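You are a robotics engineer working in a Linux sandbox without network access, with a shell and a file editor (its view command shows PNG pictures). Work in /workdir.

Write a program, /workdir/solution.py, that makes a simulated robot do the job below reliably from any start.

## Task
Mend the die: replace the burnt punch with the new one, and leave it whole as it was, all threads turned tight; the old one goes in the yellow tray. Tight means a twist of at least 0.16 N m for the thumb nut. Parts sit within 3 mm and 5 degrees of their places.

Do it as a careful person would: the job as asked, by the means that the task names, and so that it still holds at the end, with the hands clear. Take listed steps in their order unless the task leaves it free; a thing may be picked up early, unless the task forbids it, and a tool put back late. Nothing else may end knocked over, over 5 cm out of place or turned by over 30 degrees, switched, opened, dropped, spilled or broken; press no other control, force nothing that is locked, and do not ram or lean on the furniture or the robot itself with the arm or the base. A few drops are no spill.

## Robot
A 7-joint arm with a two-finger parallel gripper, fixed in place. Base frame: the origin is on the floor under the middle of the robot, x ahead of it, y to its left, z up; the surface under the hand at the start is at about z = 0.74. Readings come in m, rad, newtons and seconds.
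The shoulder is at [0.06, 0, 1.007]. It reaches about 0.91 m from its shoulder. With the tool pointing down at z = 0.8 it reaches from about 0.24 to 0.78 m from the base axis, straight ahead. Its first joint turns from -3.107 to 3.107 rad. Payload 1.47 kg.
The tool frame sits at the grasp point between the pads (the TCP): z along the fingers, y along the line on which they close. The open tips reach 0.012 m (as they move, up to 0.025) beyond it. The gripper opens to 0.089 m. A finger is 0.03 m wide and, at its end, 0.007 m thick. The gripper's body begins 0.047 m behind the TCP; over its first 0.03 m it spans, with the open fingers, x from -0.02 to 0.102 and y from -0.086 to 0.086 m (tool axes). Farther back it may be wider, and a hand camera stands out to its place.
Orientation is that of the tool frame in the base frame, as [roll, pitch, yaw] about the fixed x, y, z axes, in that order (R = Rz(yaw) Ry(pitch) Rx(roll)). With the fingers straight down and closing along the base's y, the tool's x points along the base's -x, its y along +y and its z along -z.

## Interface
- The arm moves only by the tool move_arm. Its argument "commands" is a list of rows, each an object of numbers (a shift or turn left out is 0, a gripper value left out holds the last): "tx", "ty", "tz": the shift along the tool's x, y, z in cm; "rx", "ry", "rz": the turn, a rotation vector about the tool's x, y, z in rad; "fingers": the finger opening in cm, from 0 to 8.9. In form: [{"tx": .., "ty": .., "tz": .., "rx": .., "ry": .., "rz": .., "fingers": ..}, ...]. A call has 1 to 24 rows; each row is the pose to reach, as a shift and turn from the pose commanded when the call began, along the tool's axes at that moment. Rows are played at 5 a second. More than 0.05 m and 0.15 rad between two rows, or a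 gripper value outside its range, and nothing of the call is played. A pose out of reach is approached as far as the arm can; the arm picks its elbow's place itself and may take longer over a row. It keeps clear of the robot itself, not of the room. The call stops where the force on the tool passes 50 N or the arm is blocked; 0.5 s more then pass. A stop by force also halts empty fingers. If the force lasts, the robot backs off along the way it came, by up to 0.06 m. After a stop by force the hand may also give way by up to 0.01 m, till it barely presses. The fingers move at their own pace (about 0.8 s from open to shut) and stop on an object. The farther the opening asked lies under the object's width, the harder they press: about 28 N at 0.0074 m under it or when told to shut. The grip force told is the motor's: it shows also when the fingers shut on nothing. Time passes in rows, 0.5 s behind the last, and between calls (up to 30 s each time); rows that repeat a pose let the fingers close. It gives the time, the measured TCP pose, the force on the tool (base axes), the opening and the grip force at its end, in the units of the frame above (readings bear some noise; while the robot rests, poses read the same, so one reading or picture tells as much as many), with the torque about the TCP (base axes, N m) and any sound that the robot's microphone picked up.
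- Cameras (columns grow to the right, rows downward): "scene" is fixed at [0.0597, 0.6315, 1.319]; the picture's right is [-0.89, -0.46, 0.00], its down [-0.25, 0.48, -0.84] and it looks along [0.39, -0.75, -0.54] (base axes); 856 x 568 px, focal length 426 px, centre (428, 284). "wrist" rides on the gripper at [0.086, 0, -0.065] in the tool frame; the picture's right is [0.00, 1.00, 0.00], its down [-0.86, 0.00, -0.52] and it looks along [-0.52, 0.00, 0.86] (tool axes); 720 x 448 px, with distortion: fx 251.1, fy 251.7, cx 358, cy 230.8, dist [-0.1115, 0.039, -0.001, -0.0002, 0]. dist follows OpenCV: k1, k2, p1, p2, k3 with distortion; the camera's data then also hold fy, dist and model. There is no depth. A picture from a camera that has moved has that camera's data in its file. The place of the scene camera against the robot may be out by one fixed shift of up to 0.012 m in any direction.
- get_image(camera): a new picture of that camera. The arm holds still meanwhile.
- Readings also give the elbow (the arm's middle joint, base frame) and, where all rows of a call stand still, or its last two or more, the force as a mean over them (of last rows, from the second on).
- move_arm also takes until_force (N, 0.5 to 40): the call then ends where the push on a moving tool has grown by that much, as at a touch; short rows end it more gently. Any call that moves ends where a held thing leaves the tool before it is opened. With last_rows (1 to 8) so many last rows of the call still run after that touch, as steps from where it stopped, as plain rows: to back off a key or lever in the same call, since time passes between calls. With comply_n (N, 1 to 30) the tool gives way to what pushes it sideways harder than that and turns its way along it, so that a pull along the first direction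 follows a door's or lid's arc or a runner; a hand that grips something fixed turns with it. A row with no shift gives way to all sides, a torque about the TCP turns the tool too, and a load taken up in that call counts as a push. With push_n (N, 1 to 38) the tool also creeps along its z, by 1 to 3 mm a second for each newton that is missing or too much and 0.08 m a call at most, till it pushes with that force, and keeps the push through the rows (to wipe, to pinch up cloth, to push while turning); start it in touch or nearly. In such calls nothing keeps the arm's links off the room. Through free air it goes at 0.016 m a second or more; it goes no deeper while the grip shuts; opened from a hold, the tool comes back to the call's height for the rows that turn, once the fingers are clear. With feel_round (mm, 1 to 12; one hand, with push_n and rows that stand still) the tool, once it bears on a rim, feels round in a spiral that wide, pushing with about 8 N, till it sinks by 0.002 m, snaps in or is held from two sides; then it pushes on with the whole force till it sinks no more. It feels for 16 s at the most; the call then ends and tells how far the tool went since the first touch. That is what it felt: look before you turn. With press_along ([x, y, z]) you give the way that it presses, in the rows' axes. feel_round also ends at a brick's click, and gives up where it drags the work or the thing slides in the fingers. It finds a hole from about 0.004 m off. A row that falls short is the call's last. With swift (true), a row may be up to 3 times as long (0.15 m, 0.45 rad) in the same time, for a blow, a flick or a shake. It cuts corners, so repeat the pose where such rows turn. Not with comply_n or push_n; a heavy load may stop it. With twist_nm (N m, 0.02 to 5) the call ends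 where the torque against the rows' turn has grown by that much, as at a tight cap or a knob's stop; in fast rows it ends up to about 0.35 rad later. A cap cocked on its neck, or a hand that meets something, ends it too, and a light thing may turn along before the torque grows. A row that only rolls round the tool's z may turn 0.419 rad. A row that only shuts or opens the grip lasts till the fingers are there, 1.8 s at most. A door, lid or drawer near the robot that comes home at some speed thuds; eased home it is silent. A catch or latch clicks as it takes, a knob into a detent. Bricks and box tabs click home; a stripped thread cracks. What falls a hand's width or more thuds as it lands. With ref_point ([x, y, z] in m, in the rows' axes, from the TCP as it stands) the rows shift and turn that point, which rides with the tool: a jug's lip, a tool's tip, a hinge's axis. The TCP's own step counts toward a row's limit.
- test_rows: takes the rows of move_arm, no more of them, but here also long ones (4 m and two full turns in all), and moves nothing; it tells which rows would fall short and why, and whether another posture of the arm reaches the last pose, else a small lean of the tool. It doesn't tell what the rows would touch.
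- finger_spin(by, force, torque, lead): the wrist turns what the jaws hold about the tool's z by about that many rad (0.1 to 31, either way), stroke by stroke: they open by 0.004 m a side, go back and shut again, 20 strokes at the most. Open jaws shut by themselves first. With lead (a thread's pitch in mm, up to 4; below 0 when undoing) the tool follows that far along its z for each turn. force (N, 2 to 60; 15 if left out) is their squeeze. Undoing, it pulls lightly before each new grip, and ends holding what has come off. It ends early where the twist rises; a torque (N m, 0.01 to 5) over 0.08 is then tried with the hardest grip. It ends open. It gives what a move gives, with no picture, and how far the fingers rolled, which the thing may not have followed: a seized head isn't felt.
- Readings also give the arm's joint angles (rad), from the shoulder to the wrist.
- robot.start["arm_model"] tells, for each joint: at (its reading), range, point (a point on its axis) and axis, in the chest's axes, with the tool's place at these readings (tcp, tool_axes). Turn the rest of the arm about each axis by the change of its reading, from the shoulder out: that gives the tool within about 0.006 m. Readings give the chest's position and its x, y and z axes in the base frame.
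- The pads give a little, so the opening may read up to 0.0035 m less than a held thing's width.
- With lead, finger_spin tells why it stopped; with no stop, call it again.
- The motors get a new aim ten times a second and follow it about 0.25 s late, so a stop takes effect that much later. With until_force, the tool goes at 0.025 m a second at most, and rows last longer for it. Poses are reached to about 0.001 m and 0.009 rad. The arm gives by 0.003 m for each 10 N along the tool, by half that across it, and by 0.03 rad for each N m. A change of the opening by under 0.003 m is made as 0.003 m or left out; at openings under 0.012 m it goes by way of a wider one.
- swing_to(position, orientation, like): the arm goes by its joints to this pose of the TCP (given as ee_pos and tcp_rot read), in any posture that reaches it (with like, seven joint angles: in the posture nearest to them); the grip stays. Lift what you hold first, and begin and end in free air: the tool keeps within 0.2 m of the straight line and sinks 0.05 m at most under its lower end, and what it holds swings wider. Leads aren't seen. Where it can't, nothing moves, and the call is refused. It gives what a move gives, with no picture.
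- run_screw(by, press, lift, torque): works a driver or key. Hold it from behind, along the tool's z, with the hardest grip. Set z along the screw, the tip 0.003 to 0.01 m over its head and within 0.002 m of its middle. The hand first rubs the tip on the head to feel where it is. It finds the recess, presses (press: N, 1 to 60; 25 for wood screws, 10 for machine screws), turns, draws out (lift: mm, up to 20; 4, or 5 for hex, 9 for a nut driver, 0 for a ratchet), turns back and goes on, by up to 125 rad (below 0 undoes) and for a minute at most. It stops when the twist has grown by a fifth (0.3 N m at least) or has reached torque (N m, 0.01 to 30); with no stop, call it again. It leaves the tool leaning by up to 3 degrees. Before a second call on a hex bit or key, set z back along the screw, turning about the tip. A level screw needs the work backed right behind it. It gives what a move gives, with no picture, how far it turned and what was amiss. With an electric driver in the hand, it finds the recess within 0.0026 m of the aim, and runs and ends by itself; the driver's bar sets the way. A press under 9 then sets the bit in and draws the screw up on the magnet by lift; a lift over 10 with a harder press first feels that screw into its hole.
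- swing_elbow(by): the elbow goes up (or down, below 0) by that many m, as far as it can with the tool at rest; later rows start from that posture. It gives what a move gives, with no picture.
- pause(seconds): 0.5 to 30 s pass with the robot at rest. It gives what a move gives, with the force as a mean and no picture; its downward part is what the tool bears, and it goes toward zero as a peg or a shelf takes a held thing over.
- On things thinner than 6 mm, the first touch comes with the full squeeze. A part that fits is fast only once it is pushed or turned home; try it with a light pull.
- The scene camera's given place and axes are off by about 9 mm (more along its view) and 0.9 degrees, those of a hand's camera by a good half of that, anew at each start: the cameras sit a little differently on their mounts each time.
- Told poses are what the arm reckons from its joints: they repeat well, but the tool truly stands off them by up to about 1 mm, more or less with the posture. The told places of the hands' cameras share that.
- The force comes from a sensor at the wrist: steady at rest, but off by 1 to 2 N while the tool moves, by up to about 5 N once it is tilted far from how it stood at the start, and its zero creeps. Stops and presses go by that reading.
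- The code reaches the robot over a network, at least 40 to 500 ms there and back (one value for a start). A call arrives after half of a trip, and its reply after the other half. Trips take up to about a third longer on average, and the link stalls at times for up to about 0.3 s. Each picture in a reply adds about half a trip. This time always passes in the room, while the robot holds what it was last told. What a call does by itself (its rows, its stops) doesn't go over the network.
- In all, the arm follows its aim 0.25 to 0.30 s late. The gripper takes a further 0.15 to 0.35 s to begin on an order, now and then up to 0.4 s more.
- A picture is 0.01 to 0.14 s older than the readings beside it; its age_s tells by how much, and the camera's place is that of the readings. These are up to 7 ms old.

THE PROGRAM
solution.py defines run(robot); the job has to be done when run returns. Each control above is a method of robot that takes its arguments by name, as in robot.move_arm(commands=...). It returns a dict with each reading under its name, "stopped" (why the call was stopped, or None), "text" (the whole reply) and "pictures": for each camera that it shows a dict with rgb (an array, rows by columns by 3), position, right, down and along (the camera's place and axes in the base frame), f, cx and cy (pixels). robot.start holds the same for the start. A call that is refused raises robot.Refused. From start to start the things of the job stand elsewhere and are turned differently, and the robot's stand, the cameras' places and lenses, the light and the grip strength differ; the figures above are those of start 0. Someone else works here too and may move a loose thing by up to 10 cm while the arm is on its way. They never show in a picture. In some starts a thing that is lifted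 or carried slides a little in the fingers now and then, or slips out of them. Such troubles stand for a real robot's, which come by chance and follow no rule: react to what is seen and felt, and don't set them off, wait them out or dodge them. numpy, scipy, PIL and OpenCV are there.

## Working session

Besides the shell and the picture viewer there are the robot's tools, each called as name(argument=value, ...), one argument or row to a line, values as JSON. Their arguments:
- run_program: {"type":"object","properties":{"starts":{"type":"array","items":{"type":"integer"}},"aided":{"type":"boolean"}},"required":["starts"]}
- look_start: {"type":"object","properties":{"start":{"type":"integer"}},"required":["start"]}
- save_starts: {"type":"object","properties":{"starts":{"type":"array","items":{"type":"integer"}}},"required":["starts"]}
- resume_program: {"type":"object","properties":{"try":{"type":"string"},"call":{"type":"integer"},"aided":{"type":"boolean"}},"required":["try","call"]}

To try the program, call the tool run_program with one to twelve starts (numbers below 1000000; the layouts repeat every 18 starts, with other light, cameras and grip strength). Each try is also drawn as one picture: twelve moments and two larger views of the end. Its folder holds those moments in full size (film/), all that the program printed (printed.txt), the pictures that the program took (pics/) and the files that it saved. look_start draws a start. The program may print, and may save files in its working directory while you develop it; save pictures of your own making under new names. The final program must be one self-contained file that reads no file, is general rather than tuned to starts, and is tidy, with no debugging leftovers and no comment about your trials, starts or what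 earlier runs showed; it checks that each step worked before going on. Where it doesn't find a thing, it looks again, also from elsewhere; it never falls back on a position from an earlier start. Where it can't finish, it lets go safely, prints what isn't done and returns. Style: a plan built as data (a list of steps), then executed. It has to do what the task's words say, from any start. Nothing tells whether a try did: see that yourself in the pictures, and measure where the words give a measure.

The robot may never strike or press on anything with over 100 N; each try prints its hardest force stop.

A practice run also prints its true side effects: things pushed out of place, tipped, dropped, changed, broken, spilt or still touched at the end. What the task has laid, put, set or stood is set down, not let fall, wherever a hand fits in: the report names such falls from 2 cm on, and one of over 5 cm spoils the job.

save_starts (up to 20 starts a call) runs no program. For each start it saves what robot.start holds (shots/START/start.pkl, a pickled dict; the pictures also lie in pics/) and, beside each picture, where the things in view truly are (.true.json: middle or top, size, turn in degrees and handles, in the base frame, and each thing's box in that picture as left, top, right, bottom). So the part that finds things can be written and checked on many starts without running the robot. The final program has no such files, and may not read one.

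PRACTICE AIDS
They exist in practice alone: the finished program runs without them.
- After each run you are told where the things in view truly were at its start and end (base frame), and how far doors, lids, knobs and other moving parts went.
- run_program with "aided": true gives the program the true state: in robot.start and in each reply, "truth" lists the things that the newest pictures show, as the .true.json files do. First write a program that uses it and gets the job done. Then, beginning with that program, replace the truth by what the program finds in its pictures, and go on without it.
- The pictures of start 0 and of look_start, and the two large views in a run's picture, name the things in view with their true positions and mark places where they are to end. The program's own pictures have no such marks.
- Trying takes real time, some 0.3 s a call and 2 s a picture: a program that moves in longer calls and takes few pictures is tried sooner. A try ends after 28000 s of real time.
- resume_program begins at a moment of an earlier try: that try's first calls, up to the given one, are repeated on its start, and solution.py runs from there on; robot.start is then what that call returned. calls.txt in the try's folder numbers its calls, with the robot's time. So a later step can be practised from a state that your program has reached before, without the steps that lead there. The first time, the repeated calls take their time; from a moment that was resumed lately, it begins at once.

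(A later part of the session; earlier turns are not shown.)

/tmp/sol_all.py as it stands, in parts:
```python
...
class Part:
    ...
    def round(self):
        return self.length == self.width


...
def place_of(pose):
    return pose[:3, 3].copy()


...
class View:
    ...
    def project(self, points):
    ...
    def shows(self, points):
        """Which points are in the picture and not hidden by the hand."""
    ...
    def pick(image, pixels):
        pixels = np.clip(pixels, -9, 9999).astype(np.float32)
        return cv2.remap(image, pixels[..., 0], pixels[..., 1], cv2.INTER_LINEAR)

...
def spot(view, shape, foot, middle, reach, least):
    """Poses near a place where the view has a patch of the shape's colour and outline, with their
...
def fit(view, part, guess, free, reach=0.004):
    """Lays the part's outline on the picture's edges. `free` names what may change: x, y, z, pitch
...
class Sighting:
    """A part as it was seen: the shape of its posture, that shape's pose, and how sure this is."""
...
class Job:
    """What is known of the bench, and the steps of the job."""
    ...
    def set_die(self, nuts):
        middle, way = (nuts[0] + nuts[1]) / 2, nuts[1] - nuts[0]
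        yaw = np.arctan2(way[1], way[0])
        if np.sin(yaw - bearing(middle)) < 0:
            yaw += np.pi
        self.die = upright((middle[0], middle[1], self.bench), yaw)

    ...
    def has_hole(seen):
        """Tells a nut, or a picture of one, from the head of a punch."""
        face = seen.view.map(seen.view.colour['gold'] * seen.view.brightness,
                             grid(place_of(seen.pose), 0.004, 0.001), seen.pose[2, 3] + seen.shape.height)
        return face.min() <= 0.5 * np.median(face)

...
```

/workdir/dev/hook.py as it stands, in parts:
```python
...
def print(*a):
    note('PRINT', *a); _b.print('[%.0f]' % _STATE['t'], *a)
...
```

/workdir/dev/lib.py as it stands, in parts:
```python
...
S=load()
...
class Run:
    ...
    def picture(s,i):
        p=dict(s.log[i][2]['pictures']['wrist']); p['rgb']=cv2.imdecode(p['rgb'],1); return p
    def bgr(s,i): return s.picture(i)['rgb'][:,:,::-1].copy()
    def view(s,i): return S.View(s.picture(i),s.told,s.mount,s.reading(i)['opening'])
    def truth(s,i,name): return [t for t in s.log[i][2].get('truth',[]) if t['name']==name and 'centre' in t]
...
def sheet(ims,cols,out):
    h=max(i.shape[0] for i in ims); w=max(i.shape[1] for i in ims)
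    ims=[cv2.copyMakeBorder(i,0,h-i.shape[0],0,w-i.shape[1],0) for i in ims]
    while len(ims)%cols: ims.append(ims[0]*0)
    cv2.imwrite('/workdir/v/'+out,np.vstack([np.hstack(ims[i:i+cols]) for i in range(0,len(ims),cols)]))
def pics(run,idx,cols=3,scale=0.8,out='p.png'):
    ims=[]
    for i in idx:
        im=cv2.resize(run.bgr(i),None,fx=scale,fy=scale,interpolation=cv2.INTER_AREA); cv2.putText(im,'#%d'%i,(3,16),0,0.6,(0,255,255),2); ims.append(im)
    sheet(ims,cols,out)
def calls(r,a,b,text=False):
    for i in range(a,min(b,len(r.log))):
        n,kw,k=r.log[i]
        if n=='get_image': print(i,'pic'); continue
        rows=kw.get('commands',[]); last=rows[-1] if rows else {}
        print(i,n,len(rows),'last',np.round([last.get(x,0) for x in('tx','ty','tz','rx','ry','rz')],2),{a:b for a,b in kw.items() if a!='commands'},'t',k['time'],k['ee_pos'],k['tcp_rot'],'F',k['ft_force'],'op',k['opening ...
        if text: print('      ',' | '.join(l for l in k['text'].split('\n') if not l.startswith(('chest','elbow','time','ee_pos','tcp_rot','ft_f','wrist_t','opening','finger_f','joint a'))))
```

run_program(
  starts=[1,2,5,15,21,22,25,26,27,28,29,31],
  aided=true,
)

```text
start 1: the program ran to its end; ended at 618 s after 245 calls; force stops 1, the hardest at 50 N; side effects: none; picture: runs/017_start1/film.png
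truly, at the start (base frame, m): flange pilot middle [0.71, 0.04, 0.775], turned -90.0 degrees; punch plate middle [0.71, 0.04, 0.832], turned -90.0 degrees; black backing bar middle [0.71, 0.04, 0.862], turned -90.0 degrees; blue top plate middle [0.71, 0.04, 0.874], turned -90.0 degrees; silver punch middle [0.71, 0.086, 0.828], turned -90.0 degrees; new punch middle [0.783, -0.155, 0.769], turned -48.0 degrees; die anvil middle [0.71, 0.086, 0.771], turned -90.0 degrees; die spring middle [0.71, 0.128, 0.797], turned -90.0 degrees; die anvil middle [0.71, -0.006, 0.771], turned -90.0 degrees; die spring middle [0.71, -0.048, 0.797], turned -90.0 degrees; thumb nut middle [0.71, 0.128, 0.891], turned -90.0 degrees; thumb nut middle [0.71, -0.048, 0.891], turned -90.0 degrees; burnt punch middle [0.71, -0.006, 0.828], turned -90.0 degrees; yellow tray top [0.645, 0.259, 0.744], turned -66.0 degrees; tape measure middle [0.51, -0.18, 0.773], turned -91.0 degrees; yellow tray middle [0.645, 0.259, 0.757], turned -66.0 degrees
truly, at the end (base frame, m): flange pilot middle [0.71, 0.04, 0.775], turned -90.0 degrees; punch plate middle [0.71, 0.04, 0.832], turned -90.0 degrees; black backing bar middle [0.571, 0.04, 0.745], turned -90.0 degrees; blue top plate middle [0.48, 0.04, 0.747], turned -90.0 degrees; silver punch middle [0.71, 0.086, 0.828], turned -90.0 degrees; new punch middle [0.783, -0.155, 0.769], turned -48.0 degrees; die anvil middle [0.71, 0.086, 0.771], turned -90.0 degrees; die spring middle [0.71, 0.128, 0.797], turned -90.0 degrees; die anvil middle [0.71, -0.006, 0.771], turned -90.0 degrees; die spring middle [0.71, -0.048, 0.797], turned -90.0 degrees; thumb nut middle [0.546, 0.211, 0.749], turned 160.0 degrees; thumb nut middle [0.471,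 0.21, 0.749], turned 179.0 degrees; burnt punch middle [0.645, 0.259, 0.773], turned -1.0 degrees; yellow tray top [0.645, 0.259, 0.744], turned -66.0 degrees; yellow tray middle [0.645, 0.259, 0.757], turned -66.0 degrees; leaflet middle [0.979, 0.147, 0.873], turned -82.0 degrees
[509] put the burnt punch in the tray: the burnt punch is not in the tray
[540] put the burnt punch in the tray: the arm was stopped on its way
[549] put the burnt punch in the tray: the burnt punch lies where the hand cannot get at it
[563] put the burnt punch in the tray: the burnt punch lies where the hand cannot get at it
[596] put the burnt punch in the tray: the burnt punch is not where it was
[613] put the burnt punch in the tray: the burnt punch lies where the hand cannot get at it
[613] Not done: put the burnt punch in the tray; put the new punch in; put the backing bar back; put the top plate back; start the left thumb nut; turn the left thumb nut tight; start the right thumb nut; turn the right thumb nut tight; see that the burnt punch is still in the tray.

start 2: the program ran to its end; ended at 653 s after 282 calls; force stops 0; side effects: none; picture: runs/017_start2/film.png
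truly, at the start (base frame, m): flange pilot middle [0.61, 0.24, 0.775], turned -90.0 degrees; punch plate middle [0.61, 0.24, 0.832], turned -90.0 degrees; black backing bar middle [0.61, 0.24, 0.862], turned -90.0 degrees; blue top plate middle [0.61, 0.24, 0.874], turned -90.0 degrees; silver punch middle [0.61, 0.286, 0.828], turned -90.0 degrees; new punch middle [0.497, -0.005, 0.769], turned -99.0 degrees; die anvil middle [0.61, 0.286, 0.771], turned -90.0 degrees; die spring middle [0.61, 0.328, 0.797], turned -90.0 degrees; die anvil middle [0.61, 0.194, 0.771], turned -90.0 degrees; die spring middle [0.61, 0.152, 0.797], turned -90.0 degrees; thumb nut middle [0.61, 0.328, 0.891], turned -90.0 degrees; thumb nut middle [0.61, 0.152, 0.891], turned -90.0 degrees; burnt punch middle [0.61, 0.194, 0.828], turned -90.0 degrees; yellow tray top [0.598, 0.518, 0.744], turned -64.0 degrees
truly, at the end (base frame, m): flange pilot middle [0.61, 0.24, 0.775], turned -90.0 degrees; punch plate middle [0.61, 0.24, 0.832], turned -90.0 degrees; black backing bar middle [0.47, 0.24, 0.745], turned -90.0 degrees; blue top plate middle [0.38, 0.24, 0.747], turned -90.0 degrees; silver punch middle [0.61, 0.286, 0.828], turned -90.0 degrees; new punch middle [0.497, -0.005, 0.769], turned -99.0 degrees; die anvil middle [0.61, 0.286, 0.771], turned -90.0 degrees; die spring middle [0.61, 0.328, 0.797], turned -90.0 degrees; die anvil middle [0.61, 0.194, 0.771], turned -90.0 degrees; die spring middle [0.61, 0.152, 0.797], turned -90.0 degrees; thumb nut middle [0.444, 0.411, 0.749], turned 175.0 degrees; thumb nut middle [0.371, 0.411, 0.749], turned -169.0 degrees; burnt punch middle [0.586, 0.512, 0.773], turned -136.0 degrees; yellow tray top [0.598, 0.518, 0.744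], turned -64.0 degrees; leaflet middle [0.85, 0.335, 0.873], turned -84.0 degrees; yellow tray middle [0.598, 0.518, 0.757], turned -64.0 degrees
[465] put the burnt punch in the tray: the burnt punch is not in the tray
[527] put the burnt punch in the tray: the fingers met something on their way down
[555] put the burnt punch in the tray: the fingers met something on their way down
[586] put the burnt punch in the tray: the fingers met something on their way down
[615] put the burnt punch in the tray: the fingers met something on their way down
[649] put the burnt punch in the tray: the fingers did not close on the burnt punch
[649] Not done: put the burnt punch in the tray; put the new punch in; put the backing bar back; put the top plate back; start the left thumb nut; turn the left thumb nut tight; start the right thumb nut; turn the right thumb nut tight; see that the burnt punch is still in the tray.

start 5: the program ran to its end; ended at 639 s after 275 calls; force stops 0; side effects: none; picture: runs/017_start5/film.png
truly, at the start (base frame, m): flange pilot middle [0.601, -0.403, 0.775], turned -135.0 degrees; punch plate middle [0.601, -0.403, 0.832], turned -135.0 degrees; black backing bar middle [0.601, -0.403, 0.862], turned -135.0 degrees; blue top plate middle [0.601, -0.403, 0.874], turned -135.0 degrees; silver punch middle [0.633, -0.371, 0.828], turned -135.0 degrees; new punch middle [0.546, -0.592, 0.769], turned 6.0 degrees; die anvil middle [0.633, -0.371, 0.771], turned -135.0 degrees; die spring middle [0.663, -0.341, 0.797], turned -135.0 degrees; die anvil middle [0.568, -0.436, 0.771], turned -135.0 degrees; die spring middle [0.539, -0.465, 0.797], turned -135.0 degrees; thumb nut middle [0.663, -0.341, 0.891], turned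 -135.0 degrees; thumb nut middle [0.539, -0.465, 0.891], turned -135.0 degrees; burnt punch middle [0.568, -0.436, 0.828], turned -135.0 degrees; yellow tray top [0.726, -0.206, 0.744], turned -128.0 degrees; tape measure middle [0.304, -0.417, 0.773], turned -136.0 degrees; green solenoid valve middle [0.258, -0.647, 0.765], turned -133.0 degrees
truly, at the end (base frame, m): flange pilot middle [0.601, -0.403, 0.775], turned -135.0 degrees; punch plate middle [0.601, -0.403, 0.832], turned -135.0 degrees; black backing bar middle [0.501, -0.305, 0.745], turned -135.0 degrees; blue top plate middle [0.439, -0.241, 0.747], turned -135.0 degrees; silver punch middle [0.634, -0.371, 0.828], turned -135.0 degrees; new punch middle [0.546, -0.592, 0.769], turned 6.0 degrees; die anvil middle [0.633, -0.371, 0.771], turned -135.0 degrees; die spring middle [0.663, -0.341, 0.797], turned -135.0 degrees; die anvil middle [0.568, -0.436, 0.771], turned -135.0 degrees; die spring middle [0.539, -0.465, 0.797], turned -135.0 degrees; thumb nut middle [0.608, -0.169, 0.749], turned 105.0 degrees; thumb nut middle [0.552, -0.114, 0.749], turned 154.0 degrees; burnt punch middle [0.728, -0.195, 0.773], turned -132.0 degrees; yellow tray top [0.728, -0.194, 0.744], turned -132.0 degrees; yellow tray middle [0.728, -0.194, 0.757], turned -132.0 degrees; tape measure middle [0.304, -0.417, 0.773], turned -136.0 degrees
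[358] take off the top plate: the top plate slipped out of the fingers
[484] put the burnt punch in the tray: the burnt punch is not in the tray
[520] put the burnt punch in the tray: the fingers met something on their way down
[577] put the burnt punch in the tray: the burnt punch is not where it was
[592] put the burnt punch in the tray: the burnt punch lies where the hand cannot get at it
[617] put the burnt punch in the tray: the burnt punch is not where it was
[633] put the burnt punch in the tray: the burnt punch lies where the hand cannot get at it
[633] Not done: put the burnt punch in the tray; put the new punch in; put the backing bar back; put the top plate back; start the left thumb nut; turn the left thumb nut tight; start the right thumb nut; turn the right thumb nut tight; see that the burnt punch is still in the tray.

start 15: the program ran to its end; ended at 601 s after 274 calls; force stops 0; side effects: none; picture: runs/017_start15/film.png
truly, at the start (base frame, m): flange pilot middle [0.636, -0.368, 0.775], turned -135.0 degrees; punch plate middle [0.636, -0.368, 0.832], turned -135.0 degrees; black backing bar middle [0.636, -0.368, 0.862], turned -135.0 degrees; blue top plate middle [0.636, -0.368, 0.874], turned -135.0 degrees; silver punch middle [0.669, -0.335, 0.828], turned -135.0 degrees; new punch middle [0.423, -0.492, 0.769], turned 71.0 degrees; die anvil middle [0.669, -0.335, 0.771], turned -135.0 degrees; die spring middle [0.699, -0.306, 0.797], turned -135.0 degrees; die anvil middle [0.604, -0.4, 0.771], turned -135.0 degrees; die spring middle [0.574, -0.43, 0.797], turned -135.0 degrees; thumb nut middle [0.699, -0.306, 0.891], turned -135.0 degrees; thumb nut middle [0.574, -0.43, 0.891], turned -135.0 degrees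; burnt punch middle [0.604, -0.4, 0.828], turned -135.0 degrees; yellow tray top [0.745, -0.148, 0.744], turned -159.0 degrees; tape measure middle [0.339, -0.382, 0.773], turned -136.0 degrees
truly, at the end (base frame, m): flange pilot middle [0.636, -0.368, 0.775], turned -135.0 degrees; punch plate middle [0.636, -0.368, 0.832], turned -135.0 degrees; black backing bar middle [0.537, -0.27, 0.745], turned -135.0 degrees; blue top plate middle [0.474, -0.206, 0.747], turned -135.0 degrees; silver punch middle [0.669, -0.336, 0.828], turned -135.0 degrees; new punch middle [0.423, -0.492, 0.769], turned 71.0 degrees; die anvil middle [0.669, -0.335, 0.771], turned -135.0 degrees; die spring middle [0.699, -0.306, 0.797], turned -135.0 degrees; die anvil middle [0.604, -0.4, 0.771], turned -135.0 degrees; die spring middle [0.574, -0.43, 0.797], turned -135.0 degrees; thumb nut middle [0.669, -0.047, 0.749], turned 122.0 degrees; thumb nut middle [0.586, -0.078, 0.749], turned 148.0 degrees; burnt punch middle [0.744, -0.149, 0.773], turned -123.0 degrees; yellow tray top [0.745, -0.148, 0.744], turned -159.0 degrees; leaflet middle [0.7, -0.562, 0.873], turned -141.0 degrees; yellow tray middle [0.745, -0.148, 0.757], turned -159.0 degrees
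[449] put the burnt punch in the tray: the burnt punch is not in the tray
[483] put the burnt punch in the tray: the fingers did not close on the burnt punch
[517] put the burnt punch in the tray: the fingers met something on their way down
[544] put the burnt punch in the tray: the fingers met something on their way down
[571] put the burnt punch in the tray: the fingers met something on their way down
[598] put the burnt punch in the tray: the fingers met something on their way down
[598] Not done: put the burnt punch in the tray; put the new punch in; put the backing bar back; put the top plate back; start the left thumb nut; turn the left thumb nut tight; start the right thumb nut; turn the right thumb nut tight; see that the burnt punch is still in the tray.

start 21: the program ran to its end; ended at 665 s after 266 calls; force stops 0; side effects: none; picture: runs/017_start21/film.png
truly, at the start (base frame, m): flange pilot middle [0.66, 0.19, 0.775], turned -90.0 degrees; punch plate middle [0.66, 0.19, 0.832], turned -90.0 degrees; black backing bar middle [0.66, 0.19, 0.862], turned -90.0 degrees; blue top plate middle [0.66, 0.19, 0.874], turned -90.0 degrees; silver punch middle [0.66, 0.236, 0.828], turned -90.0 degrees; new punch middle [0.539, -0.019, 0.769], turned -37.0 degrees; die anvil middle [0.66, 0.236, 0.771], turned -90.0 degrees; die spring middle [0.66, 0.278, 0.797], turned -90.0 degrees; die anvil middle [0.66, 0.144, 0.771], turned -90.0 degrees; die spring middle [0.66, 0.102, 0.797], turned -90.0 degrees; thumb nut middle [0.66, 0.278, 0.891], turned -90.0 degrees; thumb nut middle [0.66, 0.102, 0.891], turned -90.0 degrees; burnt punch middle [0.66, 0.144, 0.828], turned -90.0 degrees; yellow tray top [0.598, 0.428, 0.744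], turned -97.0 degrees; tape measure middle [0.46, -0.03, 0.773], turned -91.0 degrees; green solenoid valve middle [0.59, -0.225, 0.765], turned -88.0 degrees
truly, at the end (base frame, m): flange pilot middle [0.66, 0.19, 0.775], turned -90.0 degrees; punch plate middle [0.66, 0.19, 0.832], turned -90.0 degrees; black backing bar middle [0.52, 0.191, 0.745], turned -90.0 degrees; blue top plate middle [0.431, 0.191, 0.747], turned -90.0 degrees; silver punch middle [0.66, 0.236, 0.828], turned -90.0 degrees; new punch middle [0.539, -0.019, 0.769], turned -37.0 degrees; die anvil middle [0.66, 0.236, 0.771], turned -90.0 degrees; die spring middle [0.66, 0.278, 0.797], turned -90.0 degrees; die anvil middle [0.66, 0.144, 0.771], turned -90.0 degrees; die spring middle [0.66, 0.102, 0.797], turned -90.0 degrees; thumb nut middle [0.48, 0.42, 0.749], turned -179.0 degrees; thumb nut middle [0.42, 0.361, 0.749], turned -171.0 degrees; burnt punch middle [0.598, 0.428, 0.773], turned -73.0 degrees; yellow tray top [0.598, 0.428, 0.744], turned -97.0 degrees; yellow tray middle [0.598, 0.428, 0.757], turned -97.0 degrees; leaflet middle [0.904, 0.294, 0.873], turned -91.0 degrees
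[503] put the burnt punch in the tray: the burnt punch is not in the tray
[561] put the burnt punch in the tray: the burnt punch is not where it was
[589] put the burnt punch in the tray: the burnt punch is not where it was
[616] put the burnt punch in the tray: the burnt punch is not where it was
[642] put the burnt punch in the tray: the burnt punch is not where it was
[659] put the burnt punch in the tray: the burnt punch lies where the hand cannot get at it
[659] Not done: put the burnt punch in the tray; put the new punch in; put the backing bar back; put the top plate back; start the left thumb nut; turn the left thumb nut tight; start the right thumb nut; turn the right thumb nut tight; see that the burnt punch is still in the tray.

start 22: the program ran to its end; ended at 718 s after 312 calls; force stops 0; side effects: none; picture: runs/017_start22/film.png
truly, at the start (base frame, m): flange pilot middle [0.71, 0.04, 0.775], turned -90.0 degrees; punch plate middle [0.71, 0.04, 0.832], turned -90.0 degrees; black backing bar middle [0.71, 0.04, 0.862], turned -90.0 degrees; blue top plate middle [0.71, 0.04, 0.874], turned -90.0 degrees; silver punch middle [0.71, 0.086, 0.828], turned -90.0 degrees; new punch middle [0.592, -0.16, 0.769], turned 72.0 degrees; die anvil middle [0.71, 0.086, 0.771], turned -90.0 degrees; die spring middle [0.71, 0.128, 0.797], turned -90.0 degrees; die anvil middle [0.71, -0.006, 0.771], turned -90.0 degrees; die spring middle [0.71, -0.048, 0.797], turned -90.0 degrees; thumb nut middle [0.71, 0.128, 0.891], turned -90.0 degrees; thumb nut middle [0.71, -0.048, 0.891], turned -90.0 degrees; burnt punch middle [0.71, -0.006, 0.828], turned -90.0 degrees; yellow tray top [0.749, 0.286, 0.744], turned -116.0 degrees
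truly, at the end (base frame, m): flange pilot middle [0.71, 0.04, 0.775], turned -90.0 degrees; punch plate middle [0.71, 0.04, 0.832], turned -90.0 degrees; black backing bar middle [0.571, 0.039, 0.745], turned -90.0 degrees; blue top plate middle [0.48, 0.04, 0.747], turned -90.0 degrees; silver punch middle [0.71, 0.086, 0.828], turned -90.0 degrees; new punch middle [0.592, -0.16, 0.769], turned 72.0 degrees; die anvil middle [0.71, 0.086, 0.771], turned -90.0 degrees; die spring middle [0.71, 0.128, 0.797], turned -90.0 degrees; die anvil middle [0.71, -0.006, 0.771], turned -90.0 degrees; die spring middle [0.71, -0.048, 0.797], turned -90.0 degrees; thumb nut middle [0.55, 0.21, 0.749], turned 160.0 degrees; thumb nut middle [0.47, 0.21, 0.749], turned 179.0 degrees; burnt punch middle [0.739, 0.264, 0.773], turned -12.0 degrees; yellow tray top [0.749, 0.286, 0.744], turned -116.0 degrees; leaflet middle [0.972, -0.027, 0.873], turned -84.0 degrees; yellow tray middle [0.749, 0.286, 0.757], turned -116.0 degrees
[416] put the burnt punch in the tray: the burnt punch is not in the tray
[428] put the burnt punch in the tray: the burnt punch lies where the hand cannot get at it
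[445] put the burnt punch in the tray: the burnt punch lies where the hand cannot get at it
[453] put the burnt punch in the tray: the burnt punch lies where the hand cannot get at it
[587] put the burnt punch in the tray: no hold was found on the burnt punch
[714] put the burnt punch in the tray: no hold was found on the burnt punch
[714] Not done: put the burnt punch in the tray; put the new punch in; put the backing bar back; put the top plate back; start the left thumb nut; turn the left thumb nut tight; start the right thumb nut; turn the right thumb nut tight; see that the burnt punch is still in the tray.

start 25: the program ran to its end; ended at 570 s after 260 calls; force stops 0; side effects: none; picture: runs/017_start25/film.png
truly, at the start (base frame, m): flange pilot middle [0.66, 0.14, 0.775], turned -90.0 degrees; punch plate middle [0.66, 0.14, 0.832], turned -90.0 degrees; black backing bar middle [0.66, 0.14, 0.862], turned -90.0 degrees; blue top plate middle [0.66, 0.14, 0.874], turned -90.0 degrees; silver punch middle [0.66, 0.186, 0.828], turned -90.0 degrees; new punch middle [0.549, -0.085, 0.769], turned 109.0 degrees; die anvil middle [0.66, 0.186, 0.771], turned -90.0 degrees; die spring middle [0.66, 0.228, 0.797], turned -90.0 degrees; die anvil middle [0.66, 0.094, 0.771], turned -90.0 degrees; die spring middle [0.66, 0.052, 0.797], turned -90.0 degrees; thumb nut middle [0.66, 0.228, 0.891], turned -90.0 degrees; thumb nut middle [0.66, 0.052, 0.891], turned -90.0 degrees; yellow tray top [0.691, 0.388, 0.744], turned -92.0 degrees
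truly, at the end (base frame, m): flange pilot middle [0.66, 0.14, 0.775], turned -90.0 degrees; punch plate middle [0.659, 0.14, 0.832], turned -90.0 degrees; black backing bar middle [0.52, 0.14, 0.745], turned -90.0 degrees; blue top plate middle [0.43, 0.139, 0.747], turned -90.0 degrees; silver punch middle [0.659, 0.186, 0.828], turned -90.0 degrees; new punch middle [0.549, -0.085, 0.769], turned 109.0 degrees; die anvil middle [0.66, 0.186, 0.771], turned -90.0 degrees; die spring middle [0.66, 0.228, 0.797], turned -90.0 degrees; die anvil middle [0.66, 0.094, 0.771], turned -90.0 degrees; die spring middle [0.66, 0.052, 0.797], turned -90.0 degrees; thumb nut middle [0.5, 0.31, 0.749], turned -174.0 degrees; thumb nut middle [0.419, 0.31, 0.749], turned -171.0 degrees; burnt punch middle [0.68, 0.389, 0.773], turned -114.0 degrees; yellow tray top [0.691, 0.388, 0.744], turned -92.0 degrees; yellow tray middle [0.691, 0.388, 0.757], turned -92.0 degrees; leaflet middle [0.884, 0.111, 0.873], turned -86.0 degrees
[88] find the new punch: the new punch was not found
[483] put the burnt punch in the tray: the burnt punch is not in the tray
[515] put the burnt punch in the tray: the arm was stopped on its way
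[517] put the burnt punch in the tray: the arm was stopped on its way
[539] put the burnt punch in the tray: the arm was stopped on its way
[541] put the burnt punch in the tray: the arm was stopped on its way
[565] put the burnt punch in the tray: the arm was stopped on its way
[565] Not done: put the burnt punch in the tray; put the new punch in; put the backing bar back; put the top plate back; start the left thumb nut; turn the left thumb nut tight; start the right thumb nut; turn the right thumb nut tight; see that the burnt punch is still in the tray.
[566] withdraw: the arm was stopped on its way

start 26: the program ran to its end; ended at 338 s after 195 calls; force stops 0; side effects: none; picture: runs/017_start26/film.png
truly, at the start (base frame, m): flange pilot middle [0.495, -0.368, 0.775], turned -135.0 degrees; punch plate middle [0.495, -0.368, 0.832], turned -135.0 degrees; black backing bar middle [0.495, -0.368, 0.862], turned -135.0 degrees; blue top plate middle [0.495, -0.368, 0.874], turned -135.0 degrees; silver punch middle [0.527, -0.335, 0.828], turned -135.0 degrees; new punch middle [0.533, -0.507, 0.769], turned -134.0 degrees; die anvil middle [0.527, -0.335, 0.771], turned -135.0 degrees; die spring middle [0.557, -0.306, 0.797], turned -135.0 degrees; die anvil middle [0.462, -0.4, 0.771], turned -135.0 degrees; die spring middle [0.433, -0.43, 0.797], turned -135.0 degrees; thumb nut middle [0.557, -0.306, 0.891], turned -135.0 degrees; thumb nut middle [0.433, -0.43, 0.891], turned -135.0 degrees; burnt punch middle [0.462, -0.4, 0.828], turned -135.0 degrees; yellow tray top [0.68, -0.202, 0.744], turned -151.0 degrees; tape measure middle [0.198, -0.382, 0.773], turned -136.0 degrees
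truly, at the end (base frame, m): punch plate middle [0.495, -0.368, 0.832], turned -135.0 degrees; black backing bar middle [0.495, -0.368, 0.862], turned -135.0 degrees; blue top plate middle [0.495, -0.368, 0.874], turned -135.0 degrees; die spring middle [0.433, -0.43, 0.797], turned -135.0 degrees; thumb nut middle [0.557, -0.306, 0.891], turned -135.0 degrees; thumb nut middle [0.433, -0.43, 0.891], turned -135.0 degrees; tape measure middle [0.198, -0.382, 0.773], turned -136.0 degrees; green solenoid valve middle [0.152, -0.612, 0.765], turned -133.0 degrees; orange solenoid valve middle [0.23, -0.689, 0.765], turned -131.0 degrees; blue solenoid valve middle [0.102, -0.661, 0.765], turned -138.0 degrees; leaflet middle [0.64, -0.595, 0.873], turned -133.0 degrees
[98] find the new punch: the new punch was not found
[141] find the new punch: the new punch was not found
[189] find the new punch: the new punch was not found
[236] find the new punch: the new punch was not found
[283] find the new punch: the new punch was not found
[335] find the new punch: the new punch was not found
[335] Not done: find the new punch; find the tray; take off the right thumb nut; take off the left thumb nut; take off the top plate; take off the backing bar; find the burnt punch; put the burnt punch in the tray; put the new punch in; put the backing bar back; put the top plate back; start the left thumb nut; turn the left thumb nut tight; start the right thumb nut; turn the right thumb nut tight; see that the burnt punch is still in the tray.

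start 27: the program ran to its end; ended at 678 s after 291 calls; force stops 0; side effects: none; picture: runs/017_start27/film.png
truly, at the start (base frame, m): flange pilot middle [0.53, -0.403, 0.775], turned -135.0 degrees; punch plate middle [0.53, -0.403, 0.832], turned -135.0 degrees; black backing bar middle [0.53, -0.403, 0.862], turned -135.0 degrees; blue top plate middle [0.53, -0.403, 0.874], turned -135.0 degrees; silver punch middle [0.563, -0.371, 0.828], turned -135.0 degrees; new punch middle [0.397, -0.597, 0.769], turned -83.0 degrees; die anvil middle [0.563, -0.371, 0.771], turned -135.0 degrees; die spring middle [0.592, -0.341, 0.797], turned -135.0 degrees; die anvil middle [0.498, -0.436, 0.771], turned -135.0 degrees; die spring middle [0.468, -0.465, 0.797], turned -135.0 degrees; thumb nut middle [0.592, -0.341, 0.891], turned -135.0 degrees; thumb nut middle [0.468, -0.465, 0.891], turned -135.0 degrees; burnt punch middle [0.498, -0.436, 0.828], turned -135.0 degrees; yellow tray top [0.739, -0.256, 0.744], turned -142.0 degrees; tape measure middle [0.233, -0.417, 0.773], turned -136.0 degrees
truly, at the end (base frame, m): flange pilot middle [0.53, -0.403, 0.775], turned -135.0 degrees; punch plate middle [0.529, -0.403, 0.832], turned -135.0 degrees; black backing bar middle [0.432, -0.305, 0.745], turned -135.0 degrees; blue top plate middle [0.368, -0.24, 0.747], turned -135.0 degrees; silver punch middle [0.562, -0.371, 0.828], turned -135.0 degrees; new punch middle [0.397, -0.597, 0.769], turned -83.0 degrees; die anvil middle [0.563, -0.371, 0.771], turned -135.0 degrees; die spring middle [0.592, -0.341, 0.797], turned -135.0 degrees; die anvil middle [0.498, -0.436, 0.771], turned -135.0 degrees; die spring middle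 [0.468, -0.465, 0.797], turned -135.0 degrees; thumb nut middle [0.538, -0.17, 0.749], turned 110.0 degrees; thumb nut middle [0.481, -0.113, 0.749], turned 166.0 degrees; burnt punch middle [0.731, -0.247, 0.773], turned -149.0 degrees; yellow tray top [0.739, -0.256, 0.744], turned -142.0 degrees; yellow tray middle [0.739, -0.256, 0.757], turned -142.0 degrees; leaflet middle [0.656, -0.648, 0.873], turned -147.0 degrees
[454] put the burnt punch in the tray: the burnt punch is not in the tray
[565] put the burnt punch in the tray: the fingers met something on their way down
[593] put the burnt punch in the tray: the burnt punch is not where it was
[623] put the burnt punch in the tray: the burnt punch is not where it was
[653] put the burnt punch in the tray: the burnt punch is not where it was
[674] put the burnt punch in the tray: the burnt punch is not where it was
[674] Not done: put the burnt punch in the tray; put the new punch in; put the backing bar back; put the top plate back; start the left thumb nut; turn the left thumb nut tight; start the right thumb nut; turn the right thumb nut tight; see that the burnt punch is still in the tray.

start 28: the program ran to its end; ended at 356 s after 188 calls; force stops 0; side effects: none; picture: runs/017_start28/film.png
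truly, at the start (base frame, m): flange pilot middle [0.71, 0.14, 0.775], turned -90.0 degrees; punch plate middle [0.71, 0.14, 0.832], turned -90.0 degrees; black backing bar middle [0.71, 0.14, 0.862], turned -90.0 degrees; blue top plate middle [0.71, 0.14, 0.874], turned -90.0 degrees; silver punch middle [0.71, 0.186, 0.828], turned -90.0 degrees; new punch middle [0.78, -0.094, 0.769], turned -168.0 degrees; die anvil middle [0.71, 0.186, 0.771], turned -90.0 degrees; die spring middle [0.71, 0.228, 0.797], turned -90.0 degrees; die anvil middle [0.71, 0.094, 0.771], turned -90.0 degrees; die spring middle [0.71, 0.052, 0.797], turned -90.0 degrees; thumb nut middle [0.71, 0.228, 0.891], turned -90.0 degrees; thumb nut middle [0.71, 0.052, 0.891], turned -90.0 degrees; burnt punch middle [0.71, 0.094, 0.828], turned -90.0 degrees; yellow tray top [0.702, 0.407, 0.744], turned -62.0 degrees
truly, at the end (base frame, m): flange pilot middle [0.71, 0.14, 0.775], turned -90.0 degrees; punch plate middle [0.71, 0.14, 0.832], turned -90.0 degrees; black backing bar middle [0.71, 0.14, 0.862], turned -90.0 degrees; blue top plate middle [0.71, 0.14, 0.874], turned -90.0 degrees; silver punch middle [0.71, 0.186, 0.828], turned -90.0 degrees; new punch middle [0.78, -0.094, 0.769], turned -168.0 degrees; die anvil middle [0.71, 0.186, 0.771], turned -90.0 degrees; die spring middle [0.71, 0.228, 0.797], turned -90.0 degrees; die anvil middle [0.71, 0.094, 0.771], turned -90.0 degrees; die spring middle [0.71, 0.052, 0.797], turned -90.0 degrees; thumb nut middle [0.71, 0.228, 0.891], turned -90.0 degrees; thumb nut middle [0.71, 0.052, 0.891], turned -90.0 degrees; burnt punch middle [0.71, 0.094, 0.828], turned -90.0 degrees; yellow tray top [0.702, 0.407, 0.744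], turned -62.0 degrees; tape measure middle [0.51, -0.08, 0.773], turned -91.0 degrees; green solenoid valve middle [0.64, -0.275, 0.765], turned -88.0 degrees
[99] find the new punch: the new punch was not found
[150] find the new punch: the new punch was not found
[204] find the new punch: the new punch was not found
[253] find the new punch: the new punch was not found
[299] find the new punch: the new punch was not found
[354] find the new punch: the new punch was not found
[354] Not done: find the new punch; find the tray; take off the right thumb nut; take off the left thumb nut; take off the top plate; take off the backing bar; find the burnt punch; put the burnt punch in the tray; put the new punch in; put the backing bar back; put the top plate back; start the left thumb nut; turn the left thumb nut tight; start the right thumb nut; turn the right thumb nut tight; see that the burnt punch is still in the tray.

start 29: the program ran to its end; ended at 892 s after 385 calls; force stops 1, the hardest at 50 N; side effects: none; picture: runs/017_start29/film.png
truly, at the start (base frame, m): flange pilot middle [0.61, 0.24, 0.775], turned -90.0 degrees; punch plate middle [0.61, 0.24, 0.832], turned -90.0 degrees; black backing bar middle [0.61, 0.24, 0.862], turned -90.0 degrees; blue top plate middle [0.61, 0.24, 0.874], turned -90.0 degrees; silver punch middle [0.61, 0.286, 0.828], turned -90.0 degrees; new punch middle [0.529, 0.066, 0.769], turned 151.0 degrees; die anvil middle [0.61, 0.286, 0.771], turned -90.0 degrees; die spring middle [0.61, 0.328, 0.797], turned -90.0 degrees; die anvil middle [0.61, 0.194, 0.771], turned -90.0 degrees; die spring middle [0.61, 0.152, 0.797], turned -90.0 degrees; thumb nut middle [0.61, 0.328, 0.891],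 turned -90.0 degrees; thumb nut middle [0.61, 0.152, 0.891], turned -90.0 degrees; burnt punch middle [0.61, 0.194, 0.828], turned -90.0 degrees; yellow tray top [0.62, 0.464, 0.744], turned -99.0 degrees; tape measure middle [0.41, 0.02, 0.773], turned -91.0 degrees; green solenoid valve middle [0.54, -0.175, 0.765], turned -88.0 degrees
truly, at the end (base frame, m): flange pilot middle [0.61, 0.24, 0.775], turned -90.0 degrees; punch plate middle [0.61, 0.24, 0.832], turned -90.0 degrees; black backing bar middle [0.47, 0.24, 0.745], turned -90.0 degrees; blue top plate middle [0.38, 0.24, 0.747], turned -90.0 degrees; silver punch middle [0.61, 0.286, 0.828], turned -90.0 degrees; new punch middle [0.529, 0.066, 0.769], turned 151.0 degrees; die anvil middle [0.61, 0.286, 0.771], turned -90.0 degrees; die spring middle [0.61, 0.328, 0.797], turned -90.0 degrees; die anvil middle [0.61, 0.194, 0.771], turned -90.0 degrees; die spring middle [0.61, 0.152, 0.797], turned -90.0 degrees; thumb nut middle [0.44, 0.41, 0.749], turned -155.0 degrees; thumb nut middle [0.37, 0.41, 0.749], turned -167.0 degrees; burnt punch middle [0.616, 0.438, 0.773], turned -72.0 degrees; yellow tray top [0.62, 0.464, 0.744], turned -99.0 degrees; tape measure middle [0.41, 0.02, 0.773], turned -91.0 degrees; green solenoid valve middle [0.54, -0.175, 0.765], turned -88.0 degrees
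[327] take off the left thumb nut: the left thumb nut slipped out of the fingers
[472] put the burnt punch in the tray: the burnt punch is not in the tray
[519] put the burnt punch in the tray: the arm was stopped on its way
[732] put the burnt punch in the tray: the fingers met something on their way down
[753] put the burnt punch in the tray: the burnt punch is not where it was
[841] put the burnt punch in the tray: the fingers did not close on the burnt punch
[889] put the burnt punch in the tray: the burnt punch is not where it was
[889] Not done: put the burnt punch in the tray; put the new punch in; put the backing bar back; put the top plate back; start the left thumb nut; turn the left thumb nut tight; start the right thumb nut; turn the right thumb nut tight; see that the burnt punch is still in the tray.

start 31: the program ran to its end; ended at 299 s after 124 calls; force stops 0; side effects: none; picture: runs/017_start31/film.png
truly, at the start (base frame, m): flange pilot middle [0.66, 0.29, 0.775], turned -90.0 degrees; punch plate middle [0.66, 0.29, 0.832], turned -90.0 degrees; black backing bar middle [0.66, 0.29, 0.862], turned -90.0 degrees; blue top plate middle [0.66, 0.29, 0.874], turned -90.0 degrees; silver punch middle [0.66, 0.336, 0.828], turned -90.0 degrees; new punch middle [0.671, 0.076, 0.769], turned 135.0 degrees; die anvil middle [0.66, 0.336, 0.771], turned -90.0 degrees; die spring middle [0.66, 0.378, 0.797], turned -90.0 degrees; die anvil middle [0.66, 0.244, 0.771], turned -90.0 degrees; die spring middle [0.66, 0.202, 0.797], turned -90.0 degrees; thumb nut middle [0.66, 0.378, 0.891], turned -90.0 degrees; thumb nut middle [0.66, 0.202, 0.891], turned -90.0 degrees; burnt punch middle [0.66, 0.244, 0.828], turned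 -90.0 degrees; yellow tray top [0.647, 0.573, 0.744], turned -105.0 degrees; tape measure middle [0.46, 0.07, 0.773], turned -91.0 degrees
truly, at the end (base frame, m): flange pilot middle [0.66, 0.29, 0.775], turned -90.0 degrees; punch plate middle [0.66, 0.29, 0.832], turned -90.0 degrees; black backing bar middle [0.66, 0.29, 0.862], turned -90.0 degrees; blue top plate middle [0.66, 0.29, 0.874], turned -90.0 degrees; silver punch middle [0.66, 0.336, 0.828], turned -90.0 degrees; new punch middle [0.671, 0.076, 0.769], turned 135.0 degrees; die anvil middle [0.66, 0.336, 0.771], turned -90.0 degrees; die spring middle [0.66, 0.378, 0.797], turned -90.0 degrees; die anvil middle [0.66, 0.244, 0.771], turned -90.0 degrees; die spring middle [0.66, 0.202, 0.797], turned -90.0 degrees; thumb nut middle [0.66, 0.378, 0.891], turned -90.0 degrees; burnt punch middle [0.66, 0.244, 0.828], turned -90.0 degrees; yellow tray top [0.647, 0.573, 0.744], turned -105.0 degrees
[50] find the die: the die was not found
[98] find the die: the die was not found
[148] find the die: the die was not found
[197] find the die: the die was not found
[244] find the die: the die was not found
[293] find the die: the die was not found
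[293] Not done: find the die; feel its height; calibrate the camera; find the new punch; find the tray; take off the right thumb nut; take off the left thumb nut; take off the top plate; take off the backing bar; find the burnt punch; put the burnt punch in the tray; put the new punch in; put the backing bar back; put the top plate back; start the left thumb nut; turn the left thumb nut tight; start the right thumb nut; turn the right thumb nut tight; see that the burnt punch is still in the tray.
```

```bash
cd /workdir/dev; cat >> lib.py <<'E'
def job_for(r,i=None):
    j=S.Job.__new__(S.Job); j.bench=getattr(r,'bench',0.74); j.fitted=set(); j.last={}; j.socket=-S.SOCKET
    if hasattr(r,'nuts'): j.set_die(list(r.nuts))
    return j
def crop(r,i,P,size=40,scale=3,text=''):
    c=r.view(i).project(np.array(P)).astype(int); im=cv2.copyMakeBorder(r.bgr(i),300,300,300,300,0)
    c=np.clip(c,-200,900); im=cv2.resize(im[c[1]+300-size:c[1]+300+size,c[0]+300-size:c[0]+300+size],None,fx=scale,fy=scale,interpolation=cv2.INTER_CUBIC)
    cv2.putText(im,'%s #%d'%(r.dir.split('start')[-1],i),(3,14),0,0.45,(0,255,255)); cv2.putText(im,text,(3,30),0,0.45,(0,255,255)); return im
E
cat > t7.py <<'E'
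from lib import *
ims=[]
for n in (26,28,25):
    r=Run('017_start%d'%n); k=0
    for i in r.pics[9:22]:
        t=r.truth(i,'new punch')
        if not t: continue
        c=np.array(t[0]['centre']); v=r.view(i)
        if not v.shows(c+[0,0,.029]): continue
        g=S.spot(v,S.NEW_PUNCH,r.bench,c,0.02,0.1); txt='none'
        if g:
            p,met=S.fit(v,S.NEW_PUNCH,g[0][0],'x y'); txt='s%.2f m%.2f h%d'%(g[0][1],met,S.Job.has_hole(S.Sighting(S.NEW_PUNCH,p,v)))
        px=v.pick(cv2.GaussianBlur(r.picture(i)['rgb'],(0,0),1),v.project(c+[0,0,.029])[None,None])[0,0]
        ims.append(crop(r,i,c+[0,0,.029],30,4,txt+str(px))); k+=1
        if k==4: break
r=Run('017_start31')
for i in r.pics[1:3]:
    v=r.view(i)
    print(i,[(np.round(S.place_of(p),3),round(float(s),2)) for p,s in S.spot(v,S.PLATE,0.867,np.array([.66,.29,0]),0.1,0.1)])
    for t in r.truth(i,'thumb nut'):
        c=np.array(t['centre']); g=S.spot(v,S.NUT,0.882,c,0.03,0.1)
        px=v.pick(cv2.GaussianBlur(r.picture(i)['rgb'],(0,0),1),v.project(c+[0.008,0,.009])[None,None])[0,0]
        ims.append(crop(r,i,c,30,4,('%.2f'%g[0][1] if g else 'none')+str(px)))
for n in (1,2,5,15,21,22,25,27):
    r=Run('017_start%d'%n); i=int(re.search(r'#(\d+)\]    in_tray',r.txt).group(1))-1
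    c=np.array(r.truth(i,'burnt punch')[0]['centre'])+[0,0,.029]; v=r.view(i)
    px=v.pick(cv2.GaussianBlur(r.picture(i)['rgb'],(0,0),1),v.project(c)[None,None])[0,0]
    ims.append(crop(r,i,c,60,2,str(px)))
sheet(ims,8,'p.png')
E
python t7.py
```

```text
3 [(array([0.663, 0.29 , 0.867]), 0.78)]
7 [(array([0.663, 0.29 , 0.867]), 0.76)]
```

View /workdir/v/p.png

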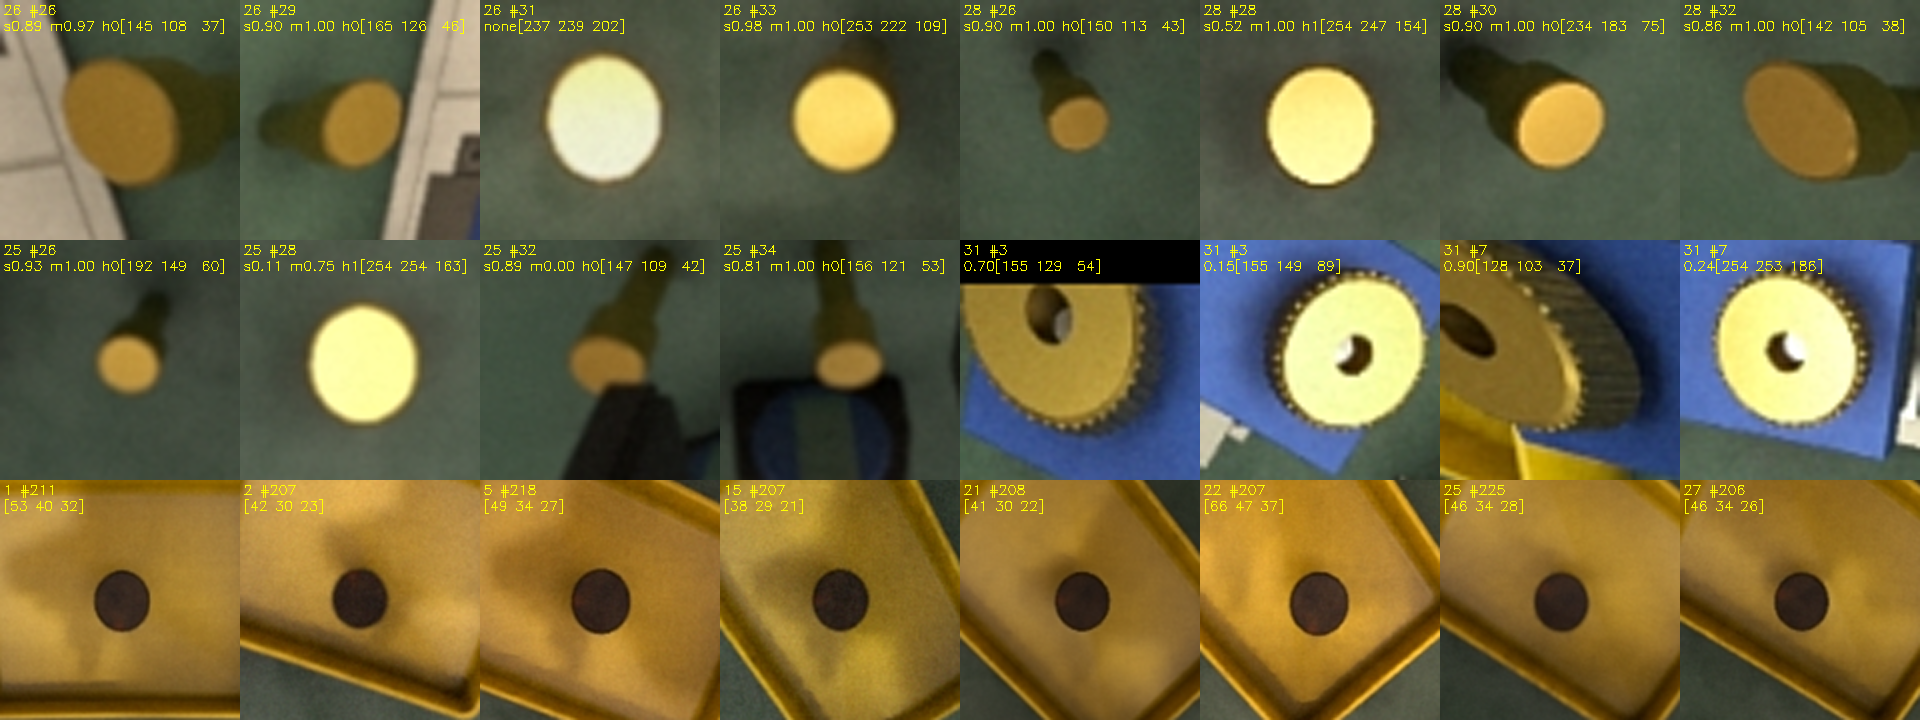

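```bash
cd /workdir/dev; for n in 25 1 29; do echo "-- $n"; grep -B4 -m1 "arm was stopped" ../runs/017_start$n/notes.txt | cut -c1-260; done; cat > t7.py <<'E'
from lib import *
r=Run('017_start25'); i=int(re.search(r'#(\d+)\] PRINT.*arm was stopped',r.txt).group(1)); calls(r,i-2,i+2,True)
E
python t7.py | cut -c1-420; grep -h "unwind" ../runs/017*/notes.txt | wc -l;  grep -h "unwind" ../runs/017_start{25,1}/notes.txt | cut -c1-100 | head; grep -H "has_slid -> True\|has_slid.*True" ../runs/017*/notes.txt | cut -c9-200
```

```text
-- 25
[ 505 #236]    sight burnt punch -> [<burnt punch [0.6715 0.255  0.7405]/[0. 0. 0.] 0.66>] 
[ 505 #236]    find burnt punch -> <burnt punch [0.6715 0.255  0.7405]/[0. 0. 0.] 0.66> 
[ 505 #236]    best_hold <burnt punch [0.6715 0.255  0.7405]/[0. 0. 0.] 0.66> -> None 
[ 505 #236]    best_hold <burnt punch [0.6715 0.255  0.7405]/[0. 0. 0.] 0.66> -> None 
[ 515 #238] PRINT put the burnt punch in the tray: the arm was stopped on its way
-- 1
[ 529 #220]    find burnt punch -> <burnt punch [0.7315 0.1595 0.7402]/[0. 0. 0.] 0.79> 
[ 529 #220]    best_hold <burnt punch [0.7315 0.1595 0.7402]/[0. 0. 0.] 0.79> -> None 
[ 529 #220]    best_hold <burnt punch [0.7315 0.1595 0.7402]/[0. 0. 0.] 0.79> -> None 
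[ 540 #222] STOP stopped in row 5: the force on the tool passed its limit at 50 N (the readings are from after the stop); the commanded pose is now the measured one [0.731, 0.1635, 0.8612]
[ 540 #222] PRINT put the burnt punch in the tray: the arm was stopped on its way
-- 29
[ 509 #242]    find burnt punch -> <burnt punch(side) [0.7399 0.3439 0.7401]/[  0.   0. 180.] 0.75> 
[ 509 #242]    best_hold <burnt punch(side) [0.7399 0.3439 0.7401]/[  0.   0. 180.] 0.75> -> [0.7346 0.3439 0.7689]/[180.  -17.2   0. ] 
[ 514 #244]    free_place burnt punch -> None {'right thumb nut': [0.17, 0.24], 'left thumb nut': [0.17, 0.17], 'top plate': [0.0, 0.23], 'backing bar': [0.0, 0.14], 'burnt punch': [0.24, 0.21]}
[ 519 #246] STOP stopped in row 5: the force on the tool passed its limit at 50 N (the readings are from after the stop); the commanded pose is now the measured one [0.7337, 0.3442, 0.8089]
[ 519 #246] PRINT put the burnt punch in the tray: the arm was stopped on its way
236 move_arm 10 last [11.65  2.56  0.7  -0.07 -0.14 -0.87] {} t 513.0 [0.6723, 0.2585, 0.9433] [3.14, 0.148, 1.309] F [-0.3, -0.3, 0.1] op 0.0 [0.361, 0.925, 0.206, 0.726, -0.274, 1.604, -0.81] 
       joints allow a turn about the tool's z of: [4.014, -2.269]
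237 move_arm 5 last [ 1.48 -0.02  9.91  0.   -0.   -0.  ] {} t 514.8 [0.6736, 0.2597, 0.8618] [3.127, 0.146, 1.303] F [-8.9, -2.4, 25.3] op 0.0 [0.335, 0.911, 0.204, 0.99, -0.286, 1.351, -0.761] 
       joints allow a turn about the tool's z of: [4.189, -2.443]
238 move_arm 4 last [-1.2   0.02 -8.08 -0.   -0.    0.  ] {} t 516.6 [0.6723, 0.2588, 0.9248] [3.14, 0.148, 1.309] F [-0.2, -0.1, -0.1] op 0.0 [0.353, 0.908, 0.206, 0.812, -0.271, 1.538, -0.798] 
       joints allow a turn about the tool's z of: [4.014, -2.269]
239 move_arm 3 last [-0.28  0.01 -1.85 -0.   -0.    0.  ] {} t 518.0 [0.6725, 0.2581, 0.9438] [3.14, 0.148, 1.309] F [-0.3, -0.1, 0.1] op 0.0 [0.363, 0.925, 0.201, 0.724, -0.271, 1.604, -0.81] 
       joints allow a turn about the tool's z of: [4.014, -2.269]
34
[ 370 #169]    unwind -> None [ 0.55  0.21  0.08  1.65 -0.01  1.28 -2.52]
[   6 #3]    unwind -> None [ 0.8  -0.42 -0.51  2.06 -0.2   1.45 -2.78]
[  55 #25]    unwind -> None [ 0.17  0.75 -0.05  0.83  0.03  1.56  1.7 ]
[ 236 #97]    unwind -> None [ 0.45 -0.06  0.03  1.97  0.    1.23 -2.14]
[ 426 #176]    unwind -> None [ 0.14 -0.09  0.02  1.93  0.    1.3  -0.01]
```

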